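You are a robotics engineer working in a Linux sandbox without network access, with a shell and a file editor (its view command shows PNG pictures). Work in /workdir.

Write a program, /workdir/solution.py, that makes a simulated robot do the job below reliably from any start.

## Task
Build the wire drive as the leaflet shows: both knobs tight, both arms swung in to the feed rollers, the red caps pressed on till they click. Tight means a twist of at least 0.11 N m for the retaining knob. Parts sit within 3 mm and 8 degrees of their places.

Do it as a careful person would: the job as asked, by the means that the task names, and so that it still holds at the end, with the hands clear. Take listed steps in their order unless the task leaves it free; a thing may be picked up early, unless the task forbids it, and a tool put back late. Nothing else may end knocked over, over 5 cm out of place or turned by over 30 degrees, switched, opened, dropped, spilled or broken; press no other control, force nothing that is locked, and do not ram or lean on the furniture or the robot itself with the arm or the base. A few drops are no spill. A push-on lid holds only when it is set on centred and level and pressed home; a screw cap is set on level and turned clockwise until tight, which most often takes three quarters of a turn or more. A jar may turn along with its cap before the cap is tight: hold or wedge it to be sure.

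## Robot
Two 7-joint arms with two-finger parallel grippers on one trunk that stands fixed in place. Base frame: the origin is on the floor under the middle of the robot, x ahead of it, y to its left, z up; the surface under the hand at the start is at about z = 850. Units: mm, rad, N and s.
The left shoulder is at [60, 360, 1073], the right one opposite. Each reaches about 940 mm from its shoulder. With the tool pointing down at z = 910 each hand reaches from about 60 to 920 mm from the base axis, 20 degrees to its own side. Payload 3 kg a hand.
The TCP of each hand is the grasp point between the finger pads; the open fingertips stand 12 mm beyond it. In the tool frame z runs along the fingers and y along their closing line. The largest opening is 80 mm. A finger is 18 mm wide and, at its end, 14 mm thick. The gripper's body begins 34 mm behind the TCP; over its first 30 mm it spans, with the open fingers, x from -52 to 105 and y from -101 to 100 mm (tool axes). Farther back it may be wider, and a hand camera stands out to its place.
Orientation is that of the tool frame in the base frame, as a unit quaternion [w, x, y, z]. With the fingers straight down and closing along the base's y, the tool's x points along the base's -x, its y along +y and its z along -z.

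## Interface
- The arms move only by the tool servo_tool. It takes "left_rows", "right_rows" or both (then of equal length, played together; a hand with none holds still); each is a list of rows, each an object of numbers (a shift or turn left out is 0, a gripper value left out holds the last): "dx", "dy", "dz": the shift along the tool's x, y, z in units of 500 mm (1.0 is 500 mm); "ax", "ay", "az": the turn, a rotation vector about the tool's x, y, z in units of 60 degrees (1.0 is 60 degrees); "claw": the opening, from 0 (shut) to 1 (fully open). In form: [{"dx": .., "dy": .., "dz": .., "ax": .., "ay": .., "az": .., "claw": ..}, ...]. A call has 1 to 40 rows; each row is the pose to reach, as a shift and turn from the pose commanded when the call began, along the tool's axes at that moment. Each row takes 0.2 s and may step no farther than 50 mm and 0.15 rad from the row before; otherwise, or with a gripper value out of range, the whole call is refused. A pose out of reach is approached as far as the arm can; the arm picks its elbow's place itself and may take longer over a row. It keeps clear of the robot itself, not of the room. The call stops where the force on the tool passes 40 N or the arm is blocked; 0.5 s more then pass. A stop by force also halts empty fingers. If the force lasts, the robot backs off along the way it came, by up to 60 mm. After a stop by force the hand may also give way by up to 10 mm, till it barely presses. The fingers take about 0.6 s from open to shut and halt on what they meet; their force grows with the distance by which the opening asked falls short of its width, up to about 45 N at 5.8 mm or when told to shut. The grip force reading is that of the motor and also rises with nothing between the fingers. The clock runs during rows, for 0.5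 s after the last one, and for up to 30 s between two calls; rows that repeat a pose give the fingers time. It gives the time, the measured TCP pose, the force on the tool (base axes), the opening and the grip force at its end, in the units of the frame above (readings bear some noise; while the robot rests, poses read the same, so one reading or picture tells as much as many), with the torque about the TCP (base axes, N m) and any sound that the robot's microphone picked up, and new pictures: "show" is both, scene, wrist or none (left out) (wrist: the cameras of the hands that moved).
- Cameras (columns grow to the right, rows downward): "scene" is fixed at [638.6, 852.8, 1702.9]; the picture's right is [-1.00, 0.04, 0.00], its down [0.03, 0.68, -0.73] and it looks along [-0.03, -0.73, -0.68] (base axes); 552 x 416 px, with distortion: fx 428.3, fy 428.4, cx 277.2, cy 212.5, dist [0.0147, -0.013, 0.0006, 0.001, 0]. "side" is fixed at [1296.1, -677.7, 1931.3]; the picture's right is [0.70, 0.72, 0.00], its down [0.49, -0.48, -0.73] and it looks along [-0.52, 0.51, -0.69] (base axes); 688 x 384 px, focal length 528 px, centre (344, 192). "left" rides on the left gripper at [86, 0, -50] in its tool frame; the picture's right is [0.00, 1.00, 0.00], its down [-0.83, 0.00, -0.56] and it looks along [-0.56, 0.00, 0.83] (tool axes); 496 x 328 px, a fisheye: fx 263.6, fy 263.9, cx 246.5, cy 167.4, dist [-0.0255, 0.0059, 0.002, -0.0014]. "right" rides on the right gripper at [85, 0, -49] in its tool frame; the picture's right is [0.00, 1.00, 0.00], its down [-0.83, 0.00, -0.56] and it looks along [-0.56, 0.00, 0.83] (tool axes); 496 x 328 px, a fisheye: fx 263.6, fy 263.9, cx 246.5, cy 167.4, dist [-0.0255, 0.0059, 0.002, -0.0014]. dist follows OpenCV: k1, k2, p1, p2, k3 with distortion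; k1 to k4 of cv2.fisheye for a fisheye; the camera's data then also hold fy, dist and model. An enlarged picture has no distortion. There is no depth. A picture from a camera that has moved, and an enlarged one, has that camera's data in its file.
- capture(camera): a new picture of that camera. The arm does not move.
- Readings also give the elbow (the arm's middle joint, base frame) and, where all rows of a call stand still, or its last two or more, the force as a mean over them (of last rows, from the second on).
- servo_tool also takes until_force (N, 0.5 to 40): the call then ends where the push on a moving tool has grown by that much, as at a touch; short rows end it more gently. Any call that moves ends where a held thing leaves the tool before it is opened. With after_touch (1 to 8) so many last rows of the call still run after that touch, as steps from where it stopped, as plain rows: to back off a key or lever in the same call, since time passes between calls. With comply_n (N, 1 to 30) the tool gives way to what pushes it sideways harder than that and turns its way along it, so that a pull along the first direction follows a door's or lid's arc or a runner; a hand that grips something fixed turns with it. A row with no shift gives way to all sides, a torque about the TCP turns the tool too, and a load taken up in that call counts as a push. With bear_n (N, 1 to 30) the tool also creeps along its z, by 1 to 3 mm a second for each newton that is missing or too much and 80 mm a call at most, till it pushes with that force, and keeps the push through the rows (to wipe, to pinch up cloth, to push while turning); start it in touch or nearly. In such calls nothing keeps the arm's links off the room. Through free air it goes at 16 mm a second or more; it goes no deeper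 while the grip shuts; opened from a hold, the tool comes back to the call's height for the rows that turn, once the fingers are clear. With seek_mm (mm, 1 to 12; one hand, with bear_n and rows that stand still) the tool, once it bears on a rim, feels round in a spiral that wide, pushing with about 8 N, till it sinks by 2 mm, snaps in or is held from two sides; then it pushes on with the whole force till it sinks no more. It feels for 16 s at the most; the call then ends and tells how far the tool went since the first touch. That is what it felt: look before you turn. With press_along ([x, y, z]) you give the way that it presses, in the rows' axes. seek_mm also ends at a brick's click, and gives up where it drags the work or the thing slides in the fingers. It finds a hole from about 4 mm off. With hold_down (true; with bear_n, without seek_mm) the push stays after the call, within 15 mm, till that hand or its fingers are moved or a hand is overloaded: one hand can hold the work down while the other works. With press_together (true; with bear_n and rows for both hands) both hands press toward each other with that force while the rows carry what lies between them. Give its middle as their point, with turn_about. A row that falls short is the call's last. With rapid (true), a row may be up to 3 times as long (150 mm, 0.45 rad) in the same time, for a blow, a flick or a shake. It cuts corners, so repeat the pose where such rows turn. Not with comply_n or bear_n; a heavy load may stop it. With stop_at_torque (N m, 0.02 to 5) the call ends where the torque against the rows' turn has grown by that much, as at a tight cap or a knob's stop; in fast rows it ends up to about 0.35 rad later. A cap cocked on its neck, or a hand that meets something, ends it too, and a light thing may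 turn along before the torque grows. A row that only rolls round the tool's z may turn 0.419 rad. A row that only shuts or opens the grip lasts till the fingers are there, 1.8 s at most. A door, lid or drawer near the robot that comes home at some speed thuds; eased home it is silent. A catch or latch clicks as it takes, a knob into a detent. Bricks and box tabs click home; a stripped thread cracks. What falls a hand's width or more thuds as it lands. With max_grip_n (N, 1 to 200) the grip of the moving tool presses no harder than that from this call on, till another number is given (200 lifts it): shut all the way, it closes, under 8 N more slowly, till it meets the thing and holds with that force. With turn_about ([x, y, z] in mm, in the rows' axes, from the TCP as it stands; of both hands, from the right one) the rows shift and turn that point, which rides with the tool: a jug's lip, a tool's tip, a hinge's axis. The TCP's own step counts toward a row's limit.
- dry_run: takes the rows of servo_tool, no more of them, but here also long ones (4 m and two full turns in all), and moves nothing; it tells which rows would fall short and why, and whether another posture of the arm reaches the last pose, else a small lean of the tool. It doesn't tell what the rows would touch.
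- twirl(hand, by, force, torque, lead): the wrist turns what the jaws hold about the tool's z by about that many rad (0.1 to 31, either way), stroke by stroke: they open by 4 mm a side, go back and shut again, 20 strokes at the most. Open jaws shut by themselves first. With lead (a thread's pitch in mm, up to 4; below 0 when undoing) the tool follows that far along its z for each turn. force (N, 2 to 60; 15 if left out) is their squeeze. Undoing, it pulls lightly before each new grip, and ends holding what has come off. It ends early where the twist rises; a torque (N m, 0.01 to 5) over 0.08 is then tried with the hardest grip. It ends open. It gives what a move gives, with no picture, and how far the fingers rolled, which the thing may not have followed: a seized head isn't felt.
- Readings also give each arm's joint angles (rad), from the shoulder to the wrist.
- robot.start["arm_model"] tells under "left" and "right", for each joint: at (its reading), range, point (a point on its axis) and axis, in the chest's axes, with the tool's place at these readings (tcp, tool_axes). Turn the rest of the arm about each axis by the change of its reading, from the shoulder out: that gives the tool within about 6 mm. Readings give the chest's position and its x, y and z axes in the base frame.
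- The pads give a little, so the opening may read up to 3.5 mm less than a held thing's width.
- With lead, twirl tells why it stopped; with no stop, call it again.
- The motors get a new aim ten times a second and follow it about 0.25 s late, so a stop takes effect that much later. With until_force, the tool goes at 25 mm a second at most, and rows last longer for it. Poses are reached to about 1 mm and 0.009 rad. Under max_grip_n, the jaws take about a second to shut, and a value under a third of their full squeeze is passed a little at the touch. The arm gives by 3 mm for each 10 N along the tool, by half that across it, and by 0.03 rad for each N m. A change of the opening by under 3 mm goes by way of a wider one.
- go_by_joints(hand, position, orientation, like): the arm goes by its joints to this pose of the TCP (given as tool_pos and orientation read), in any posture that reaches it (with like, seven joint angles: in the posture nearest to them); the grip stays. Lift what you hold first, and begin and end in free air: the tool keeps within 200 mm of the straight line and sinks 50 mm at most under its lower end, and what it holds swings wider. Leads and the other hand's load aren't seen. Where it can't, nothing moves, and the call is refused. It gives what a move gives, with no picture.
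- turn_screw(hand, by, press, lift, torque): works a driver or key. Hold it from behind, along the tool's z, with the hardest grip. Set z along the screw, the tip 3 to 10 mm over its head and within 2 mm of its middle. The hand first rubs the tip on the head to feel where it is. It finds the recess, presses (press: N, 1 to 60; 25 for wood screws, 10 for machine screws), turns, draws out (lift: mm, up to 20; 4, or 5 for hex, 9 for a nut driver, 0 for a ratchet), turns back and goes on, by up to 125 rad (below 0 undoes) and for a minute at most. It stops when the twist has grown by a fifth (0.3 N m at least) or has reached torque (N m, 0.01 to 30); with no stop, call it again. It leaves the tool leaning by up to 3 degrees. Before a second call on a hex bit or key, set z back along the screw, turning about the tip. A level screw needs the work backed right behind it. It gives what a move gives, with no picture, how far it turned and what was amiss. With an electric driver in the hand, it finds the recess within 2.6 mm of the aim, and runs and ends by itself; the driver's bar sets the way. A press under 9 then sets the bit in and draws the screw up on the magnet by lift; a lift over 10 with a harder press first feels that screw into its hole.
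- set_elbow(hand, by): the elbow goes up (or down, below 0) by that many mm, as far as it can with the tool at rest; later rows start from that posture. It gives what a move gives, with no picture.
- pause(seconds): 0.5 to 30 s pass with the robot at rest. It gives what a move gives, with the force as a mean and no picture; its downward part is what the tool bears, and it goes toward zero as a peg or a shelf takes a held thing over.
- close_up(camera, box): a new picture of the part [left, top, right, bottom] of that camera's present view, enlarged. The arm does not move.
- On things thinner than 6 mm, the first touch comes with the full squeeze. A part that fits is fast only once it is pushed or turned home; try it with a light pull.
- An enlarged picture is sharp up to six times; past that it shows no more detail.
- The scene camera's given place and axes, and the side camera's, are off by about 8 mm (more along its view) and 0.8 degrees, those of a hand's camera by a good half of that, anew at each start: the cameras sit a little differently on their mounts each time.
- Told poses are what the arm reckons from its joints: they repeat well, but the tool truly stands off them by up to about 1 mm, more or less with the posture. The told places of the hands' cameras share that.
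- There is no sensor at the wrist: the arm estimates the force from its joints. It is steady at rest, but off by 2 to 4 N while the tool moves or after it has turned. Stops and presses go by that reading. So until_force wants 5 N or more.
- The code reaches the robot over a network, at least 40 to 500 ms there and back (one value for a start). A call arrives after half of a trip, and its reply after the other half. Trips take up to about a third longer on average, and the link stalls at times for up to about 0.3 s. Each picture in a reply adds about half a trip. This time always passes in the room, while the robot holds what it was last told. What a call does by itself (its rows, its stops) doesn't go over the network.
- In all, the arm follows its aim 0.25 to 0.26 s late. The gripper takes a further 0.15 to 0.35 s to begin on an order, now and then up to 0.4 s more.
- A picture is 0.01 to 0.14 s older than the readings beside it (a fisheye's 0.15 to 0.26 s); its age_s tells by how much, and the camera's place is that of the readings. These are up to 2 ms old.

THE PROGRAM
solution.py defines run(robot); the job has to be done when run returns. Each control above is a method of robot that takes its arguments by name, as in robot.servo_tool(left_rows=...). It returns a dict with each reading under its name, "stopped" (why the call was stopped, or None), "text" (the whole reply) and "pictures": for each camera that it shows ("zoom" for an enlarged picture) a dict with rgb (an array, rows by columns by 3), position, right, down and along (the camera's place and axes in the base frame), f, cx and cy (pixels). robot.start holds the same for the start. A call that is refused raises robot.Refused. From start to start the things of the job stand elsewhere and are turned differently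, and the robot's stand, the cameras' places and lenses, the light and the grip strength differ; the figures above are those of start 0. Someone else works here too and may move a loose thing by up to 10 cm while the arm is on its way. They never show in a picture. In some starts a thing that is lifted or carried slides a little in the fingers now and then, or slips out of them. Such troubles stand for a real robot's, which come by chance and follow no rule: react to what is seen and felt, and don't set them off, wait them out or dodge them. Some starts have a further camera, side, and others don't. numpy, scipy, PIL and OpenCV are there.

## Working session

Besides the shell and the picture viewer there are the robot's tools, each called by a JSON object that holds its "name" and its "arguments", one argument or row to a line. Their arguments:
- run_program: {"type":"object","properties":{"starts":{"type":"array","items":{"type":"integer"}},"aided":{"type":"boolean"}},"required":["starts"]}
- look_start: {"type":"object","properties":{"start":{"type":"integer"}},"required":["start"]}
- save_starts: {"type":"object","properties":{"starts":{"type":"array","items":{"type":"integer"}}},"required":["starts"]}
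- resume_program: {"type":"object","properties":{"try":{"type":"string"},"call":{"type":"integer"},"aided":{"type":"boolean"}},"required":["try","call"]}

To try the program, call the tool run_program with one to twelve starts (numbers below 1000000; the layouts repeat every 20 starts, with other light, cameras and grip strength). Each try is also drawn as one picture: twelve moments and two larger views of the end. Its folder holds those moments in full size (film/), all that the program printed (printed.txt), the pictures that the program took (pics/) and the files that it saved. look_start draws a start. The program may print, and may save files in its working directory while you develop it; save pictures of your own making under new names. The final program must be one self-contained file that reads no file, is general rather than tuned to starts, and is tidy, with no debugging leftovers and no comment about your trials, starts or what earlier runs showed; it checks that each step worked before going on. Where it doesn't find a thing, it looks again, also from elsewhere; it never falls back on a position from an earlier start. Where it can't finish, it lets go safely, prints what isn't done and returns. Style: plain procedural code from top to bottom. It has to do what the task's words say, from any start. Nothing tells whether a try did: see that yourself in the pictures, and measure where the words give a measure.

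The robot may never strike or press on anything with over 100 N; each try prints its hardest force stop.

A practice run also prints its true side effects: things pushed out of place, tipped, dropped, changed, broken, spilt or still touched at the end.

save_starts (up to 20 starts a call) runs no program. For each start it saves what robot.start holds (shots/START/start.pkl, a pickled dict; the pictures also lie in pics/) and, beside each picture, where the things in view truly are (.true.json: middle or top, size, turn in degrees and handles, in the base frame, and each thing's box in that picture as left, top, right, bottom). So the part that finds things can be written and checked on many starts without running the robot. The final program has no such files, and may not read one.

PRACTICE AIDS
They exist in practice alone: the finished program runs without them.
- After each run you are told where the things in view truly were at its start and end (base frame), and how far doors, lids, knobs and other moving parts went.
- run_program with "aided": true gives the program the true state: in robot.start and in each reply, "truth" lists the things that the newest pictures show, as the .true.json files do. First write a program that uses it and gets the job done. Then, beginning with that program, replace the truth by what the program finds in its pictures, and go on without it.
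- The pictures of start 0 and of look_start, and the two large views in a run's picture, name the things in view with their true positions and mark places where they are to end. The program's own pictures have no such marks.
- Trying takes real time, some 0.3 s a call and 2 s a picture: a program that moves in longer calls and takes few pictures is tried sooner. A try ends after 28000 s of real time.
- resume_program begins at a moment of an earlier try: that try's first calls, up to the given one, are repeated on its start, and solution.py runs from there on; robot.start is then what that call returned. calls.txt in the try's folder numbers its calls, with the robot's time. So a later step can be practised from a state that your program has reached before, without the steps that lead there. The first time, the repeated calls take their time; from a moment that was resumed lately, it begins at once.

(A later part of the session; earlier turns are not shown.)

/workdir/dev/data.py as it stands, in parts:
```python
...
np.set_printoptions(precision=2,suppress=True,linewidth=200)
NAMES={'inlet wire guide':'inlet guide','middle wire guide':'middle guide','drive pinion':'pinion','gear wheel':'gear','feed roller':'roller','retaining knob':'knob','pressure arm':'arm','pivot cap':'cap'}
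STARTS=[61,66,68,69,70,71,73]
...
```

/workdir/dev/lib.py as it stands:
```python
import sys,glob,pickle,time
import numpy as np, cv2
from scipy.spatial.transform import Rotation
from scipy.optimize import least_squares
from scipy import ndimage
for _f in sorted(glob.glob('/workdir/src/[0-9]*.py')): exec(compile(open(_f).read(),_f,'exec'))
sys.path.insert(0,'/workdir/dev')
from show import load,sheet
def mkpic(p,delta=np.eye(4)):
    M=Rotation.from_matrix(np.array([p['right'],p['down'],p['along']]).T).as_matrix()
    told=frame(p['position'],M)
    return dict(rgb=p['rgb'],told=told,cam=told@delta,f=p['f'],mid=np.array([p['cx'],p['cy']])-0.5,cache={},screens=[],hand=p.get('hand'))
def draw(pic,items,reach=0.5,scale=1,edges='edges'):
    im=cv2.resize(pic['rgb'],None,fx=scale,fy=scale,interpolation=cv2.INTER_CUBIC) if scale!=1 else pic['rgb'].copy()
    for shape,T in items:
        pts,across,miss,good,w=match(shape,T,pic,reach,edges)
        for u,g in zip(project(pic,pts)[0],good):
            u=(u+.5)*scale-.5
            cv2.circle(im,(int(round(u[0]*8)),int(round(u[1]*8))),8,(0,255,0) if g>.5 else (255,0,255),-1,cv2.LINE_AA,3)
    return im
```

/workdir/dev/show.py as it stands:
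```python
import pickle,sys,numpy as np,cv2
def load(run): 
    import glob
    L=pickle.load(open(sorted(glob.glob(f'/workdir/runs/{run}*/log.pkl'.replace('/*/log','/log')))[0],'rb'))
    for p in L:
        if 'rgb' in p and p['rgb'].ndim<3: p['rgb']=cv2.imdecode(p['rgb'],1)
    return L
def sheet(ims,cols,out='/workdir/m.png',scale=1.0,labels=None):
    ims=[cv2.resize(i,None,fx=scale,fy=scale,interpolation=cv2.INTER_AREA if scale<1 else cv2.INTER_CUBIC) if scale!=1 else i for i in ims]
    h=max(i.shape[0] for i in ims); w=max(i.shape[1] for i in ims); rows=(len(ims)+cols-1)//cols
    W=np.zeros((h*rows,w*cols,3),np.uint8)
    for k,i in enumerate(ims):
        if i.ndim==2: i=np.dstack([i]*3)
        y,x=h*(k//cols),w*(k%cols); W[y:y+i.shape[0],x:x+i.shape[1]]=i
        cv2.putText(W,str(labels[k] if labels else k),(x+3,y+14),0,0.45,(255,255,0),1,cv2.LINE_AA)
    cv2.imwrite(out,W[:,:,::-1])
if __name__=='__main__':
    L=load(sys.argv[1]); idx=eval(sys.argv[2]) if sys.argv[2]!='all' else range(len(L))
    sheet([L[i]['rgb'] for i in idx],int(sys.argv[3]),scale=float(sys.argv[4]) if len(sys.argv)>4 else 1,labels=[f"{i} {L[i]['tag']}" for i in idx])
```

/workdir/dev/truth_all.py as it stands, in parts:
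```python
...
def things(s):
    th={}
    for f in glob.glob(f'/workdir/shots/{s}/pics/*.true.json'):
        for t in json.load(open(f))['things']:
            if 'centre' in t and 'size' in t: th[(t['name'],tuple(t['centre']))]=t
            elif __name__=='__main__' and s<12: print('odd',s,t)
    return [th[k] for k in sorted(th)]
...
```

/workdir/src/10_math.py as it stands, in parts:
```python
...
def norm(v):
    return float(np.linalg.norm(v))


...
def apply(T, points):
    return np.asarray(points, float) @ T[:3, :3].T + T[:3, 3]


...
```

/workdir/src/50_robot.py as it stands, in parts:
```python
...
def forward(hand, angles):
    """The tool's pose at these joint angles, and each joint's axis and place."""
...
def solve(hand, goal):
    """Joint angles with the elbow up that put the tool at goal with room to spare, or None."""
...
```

View /workdir/m.png

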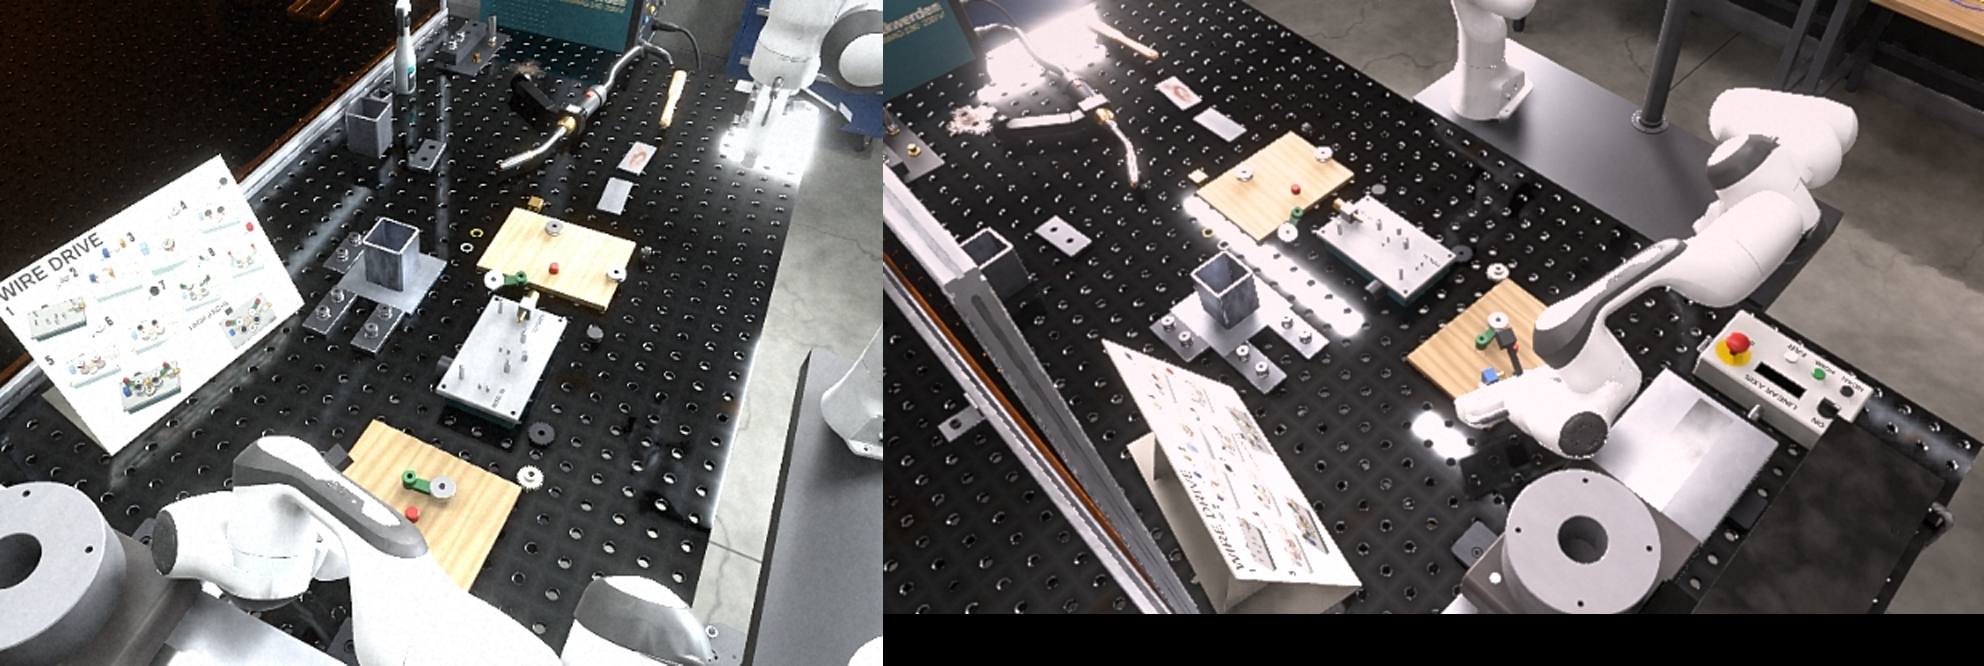

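```bash
cd /workdir; python3 - <<'E'
import cv2,glob,json,numpy as np
names={}
for s in range(20):
  for f in glob.glob(f'shots/{s}/pics/*.true.json'):
    d=json.load(open(f))
    for t in (d if isinstance(d,list) else d.get('things',[])):
        if not any(w in t['name'] for w in ('guide','pinion','gear wheel','roller','pressure arm','retaining','pivot cap')) and (s==11 or t['name'] not in names): names[t['name']]=(s,{k:v for k,v in t.items() if k not in('name','box')})
for k,v in names.items(): print(k,str(v)[:250])
a=[cv2.imread(f) for f in ('shots/11/pics/000_scene.png','shots/11/pics/000_side.png')]
a=[cv2.resize(i,None,fx=2.5,fy=2.5,interpolation=cv2.INTER_CUBIC) for i in a]
for i in a:
    for x in range(0,i.shape[1],125): cv2.putText(i,str(int(x/2.5)),(x,12),0,.45,(0,255,255),1); i[:, x:x+1][::6]=(0,255,255)
    for y in range(0,i.shape[0],125): cv2.putText(i,str(int(y/2.5)),(0,y+12),0,.45,(0,255,255),1); i[y:y+1,::6]=(0,255,255)
w=max(i.shape[1] for i in a); cv2.imwrite('m.png',np.vstack([np.pad(i,((0,0),(0,w-i.shape[1]),(0,0))) for i in a]))
E
ls shots/11/pics
```

```text
gear board (0, {'centre': [575.0, 315.0, 858.0], 'size': [200.0, 260.0, 16.0], 'yaw': -90.0, 'tilt': 0, 'foot_top_z': [850.0, 866.0]})
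wire drive housing (0, {'centre': [575.0, 10.0, 890.0], 'size': [254.0, 166.0, 81.0], 'yaw': -90.0, 'tilt': 0, 'foot_top_z': [850.0, 931.0]})
knurled fixture pin (1, {'centre': [800.0, -50.0, 859.0], 'size': [23.0, 23.0, 48.0], 'yaw': -90.0, 'tilt': 0, 'foot_top_z': [835.0, 883.0]})
hollow metal block (4, {'centre': [842.0, -59.0, 906.0], 'size': [80.0, 80.0, 96.0], 'yaw': -90.0, 'tilt': 0, 'foot_top_z': [858.0, 954.0]})
emergency stop knob (11, {'centre': [440.0, 533.0, 932.0], 'handles': [[440.0, 533.0, 935.0]], 'moves': 'slides', 'axis': [0.0, 0.0, -1.0], 'now': 0.0, 'shut_open': [0.0, 7.0]})
axis far button (11, {'centre': [385.0, 612.0, 910.0], 'handles': [[385.0, 612.0, 914.0]], 'moves': 'slides', 'axis': [0.0, 0.0, -1.0], 'now': -0.0, 'shut_open': [0.0, 4.0]})
axis home button (11, {'centre': [385.0, 662.0, 910.0], 'handles': [[385.0, 662.0, 914.0]], 'moves': 'slides', 'axis': [0.0, 0.0, -1.0], 'now': -0.0, 'shut_open': [0.0, 4.0]})
steel test strip (17, {'centre': [530.0, -540.0, 853.0], 'size': [120.0, 50.0, 6.0], 'yaw': -87.0, 'tilt': 0, 'foot_top_z': [850.0, 856.0]})
000_left.json
000_left.png
000_left.true.json
000_right.json
000_right.png
000_right.true.json
000_scene.json
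000_scene.png
000_scene.true.json
000_side.json
000_side.png
000_side.true.json
```

View /workdir/m.png

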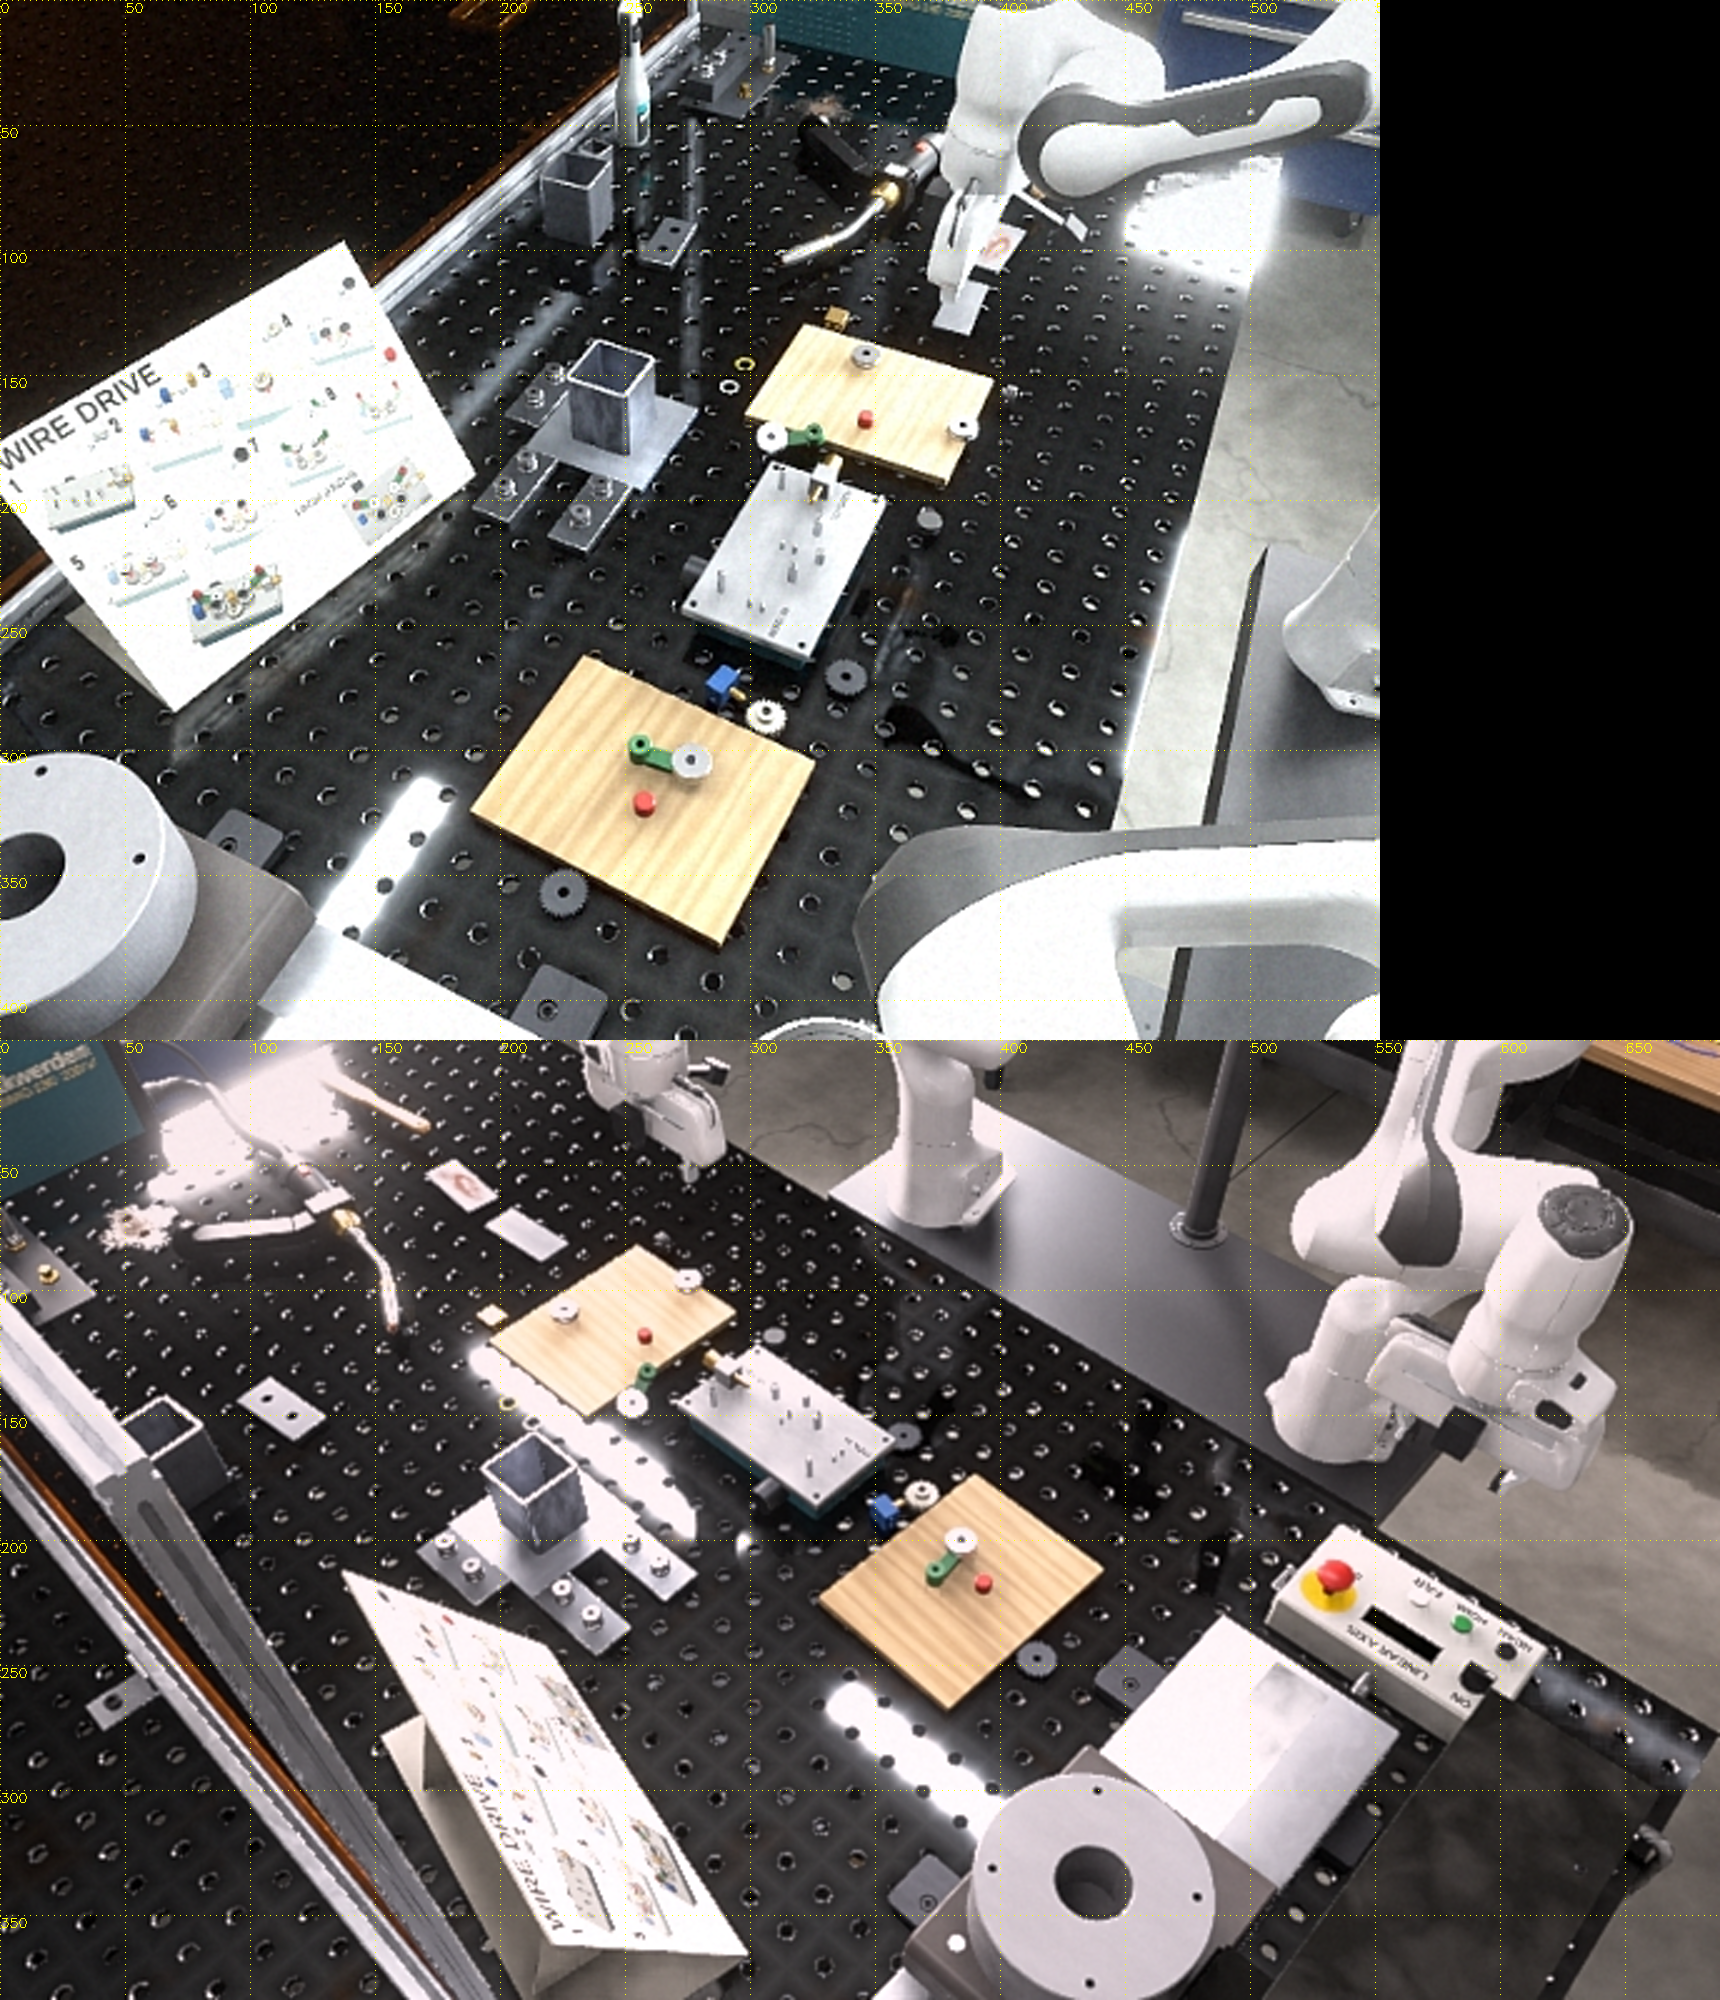

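```bash
cd /workdir; cat > dev/tri.py <<'E'
import json,numpy as np,cv2
from scipy.optimize import least_squares
H=np.array([662,-83,900.])
def cam(n):
    d=json.load(open(f'shots/11/pics/000_{n}.json')); return d
C=[cam('scene'),cam('side')]; print({k:v for k,v in C[1].items()})
def ray(i,p,x=np.zeros(6)):
    d=C[i]; u=(np.array(p,float)-[0,1040*i])/2.5
    K=np.array([[d['f'],0,d['cx']],[0,d.get('fy',d['f']),d['cy']],[0,0,1]]); v=cv2.undistortPoints(u.reshape(1,1,2),K,np.array(d.get('dist',[0]*5),float)).ravel()
    w=cv2.Rodrigues(x[3:])[0]@(np.array([d['right'],d['down'],d['along']]).T@np.r_[v,1]); return np.array(d['position'])+x[:3]-H,w/np.linalg.norm(w)
known=[[((693,604),(60,110,0)),((802,645),(-60,110,0)),((875,498),(-60,-110,0)),((776,467),(60,-110,0)),((645,802),(9,322,-18)),((866,418),(2,-260,-18)),((563,890),(38,422,-40))],
       [((818,1497),(60,110,0)),((887,1440),(-60,110,0)),((758,1351),(-60,-110,0)),((687,1403),(60,-110,0)),((984,1582),(9,322,-18)),((645,1334),(2,-260,-18)),((1036,1658),(38,422,-40)),((1335,1572),(-222,616,38))]]
X=[]
for i in 0,1:
    def f(x): return np.r_[np.concatenate([np.cross(P-ray(i,p,x)[0],ray(i,p,x)[1]) for p,P in known[i]]),x[:3]/8]
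    r=least_squares(f,np.zeros(6)); X.append(r.x); print(r.x.round(3),np.abs(r.fun).max())
def tri(n,a,b):
    A=0;B=0
    for i,p in enumerate((a,b)):
        o,w=ray(i,p,X[i]); M=np.eye(3)-np.outer(w,w); A=A+M;B=B+M@o
    P=np.linalg.solve(A,B); print(n,P.round(),'miss',round(np.linalg.norm(np.cross(P-o,w))))
def at(n,i,p,z):
    o,w=ray(i,p,X[i]); print(n,(o+w*(z-o[2])/w[2]).round())
tri('leaf top r',(344,241),(343,1572)); tri('leaf bot r',(476,478),(540,1645)); tri('leaf bot l',(175,712),(748,1953))
tri('flange hole',(41,771),(992,1868)); tri('flange hole',(139,858),(1097,1791)); tri('carriage corner',(312,912),(1090,1748))
tri('nozzle',(783,260),(392,1330)); tri('nut',(886,193),(347,1220))
for a,b in ((600,342),(483,1470)),((655,358),(535,1433)),((625,390),(578,1465)),((568,372),(527,1503)): tri('tube',a,b)
for z in 250,280: at('flange mid',1,(1093,1882),z); at('flange rim',1,(1093,1773),z); at('flange rim',1,(971,1882),z);at('leaf top l',1,(553,1945),z-50)
for z in 60,100,140: at('beam',1,(1222,1617),z); at('beam',1,(1100,1750),z); at('beam scene',0,(330,930),z); at('carr',1,(905,1935),z)
at('box',1,(1268,1605),5);at('box',1,(1338,1525),5)
E
python3 dev/tri.py
```

```text
{'position': [1395.6, 720.2, 2087.1], 'right': [-0.681, 0.7323, 0.0], 'down': [0.5697, 0.5299, -0.6282], 'along': [-0.46, -0.4279, -0.778], 'f': 527.4, 'cx': 344.0, 'cy': 192.0, 'age_s': 0.088}
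[-3.8030e+00  4.5900e-01 -1.0108e+01 -1.3000e-02  5.0000e-03  7.0000e-03] 3.2203958584897237
[ 9.910e-01  2.841e+00  5.737e+00  8.000e-03 -1.300e-02 -3.000e-03] 1.724684804092476
leaf top r [539. -21. 215.] miss 1
leaf bot r [394.   5. -53.] miss 5
leaf bot l [480. 422. -47.] miss 1
flange hole [350. 591. 195.] miss 1
flange hole [239. 612. 195.] miss 0
carriage corner [159. 564.  96.] miss 3
nozzle [ 220. -521.  -25.] miss 3
nut [ 140. -735.  -11.] miss 0
tube [ 316. -168.   50.] miss 1
tube [ 242. -167.   53.] miss 1
tube [242. -89.  61.] miss 3
tube [316. -87.  61.] miss 3
flange mid [328. 665. 250.]
flange rim [256. 611. 250.]
flange rim [390. 598. 250.]
leaf top l [627. 384. 200.]
flange mid [341. 669. 280.]
flange rim [271. 617. 280.]
flange rim [401. 604. 280.]
leaf top l [630. 397. 230.]
beam [-74. 563.  60.]
beam [135. 562.  60.]
beam scene [155. 564.  60.]
carr [397. 544.  60.]
beam [-46. 571. 100.]
beam [156. 570. 100.]
beam scene [136. 574. 100.]
carr [409. 553. 100.]
beam [-17. 580. 140.]
beam [177. 579. 140.]
beam scene [117. 584. 140.]
carr [421. 563. 140.]
box [-161.  579.    5.]
box [-310.  578.    5.]
```

```bash
cd /workdir; cat >> dev/tri.py <<'E'
for p in (1093,1773),(971,1882),(1215,1882),(1093,1882): at('flange rim',1,p,195)
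exec(open('/workdir/dev/lib.py').read())
class R: start=pickle.load(open('shots/11/start.pkl','rb'))
bot.update(robot=R,reading=R.start)
T,ax,pl=forward('left',np.array([-0.506, 1.098, 0.719, 1.105, 0.176, 1.48, 1.115])); print((T[:3,3]-H).round(),(pl-H).round(),ax[5].round(2),(apply(T,[0,0,-207])-H).round())
a=solve('left',T); print(a.round(2),(forward('left',a)[2]-H).round())
d=C[1]; x=X[1]; M=cv2.Rodrigues(x[3:])[0]@np.array([d['right'],d['down'],d['along']]).T
im=cv2.resize(cv2.imread('runs/019_start11/side_now.png'),None,fx=3,fy=3,interpolation=cv2.INTER_CUBIC)
for P,r in [(apply(T,[0,0,-s]),50) for s in (150,207,260)]+[(pl[4],60)]:
    v=(P-d['position']-x[:3])@M; u=(v[:2]/v[2]*d['f']+[344,192])*3; cv2.circle(im,tuple(u.astype(int)),int(3*r*d['f']/v[2]),(0,0,255),1); cv2.circle(im,tuple(u.astype(int)),3,(0,0,255),-1)
cv2.imwrite('m.png',im[400:,900:1800])
E
python3 dev/tri.py | tail -19
```

```text
box [-310.  578.    5.]
flange rim [228. 599. 195.]
flange rim [370. 585. 195.]
flange rim [239. 727. 195.]
flange rim [305. 656. 195.]
[ 94. 369.   9.] [[-602.  443.  173.]
 [-602.  443.  173.]
 [-356.  579.  317.]
 [-305.  545.  262.]
 [  76.  526.  169.]
 [  76.  526.  169.]
 [ 125.  440.   72.]] [-0.17  0.69 -0.7 ] [158. 517. 139.]
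[-0.11  0.97  0.02  1.07  0.74  1.62  0.89] [[-602.  443.  173.]
 [-602.  443.  173.]
 [-343.  472.  351.]
 [-296.  476.  283.]
 [  81.  512.  182.]
 [  81.  512.  182.]
 [ 125.  440.   72.]]
```

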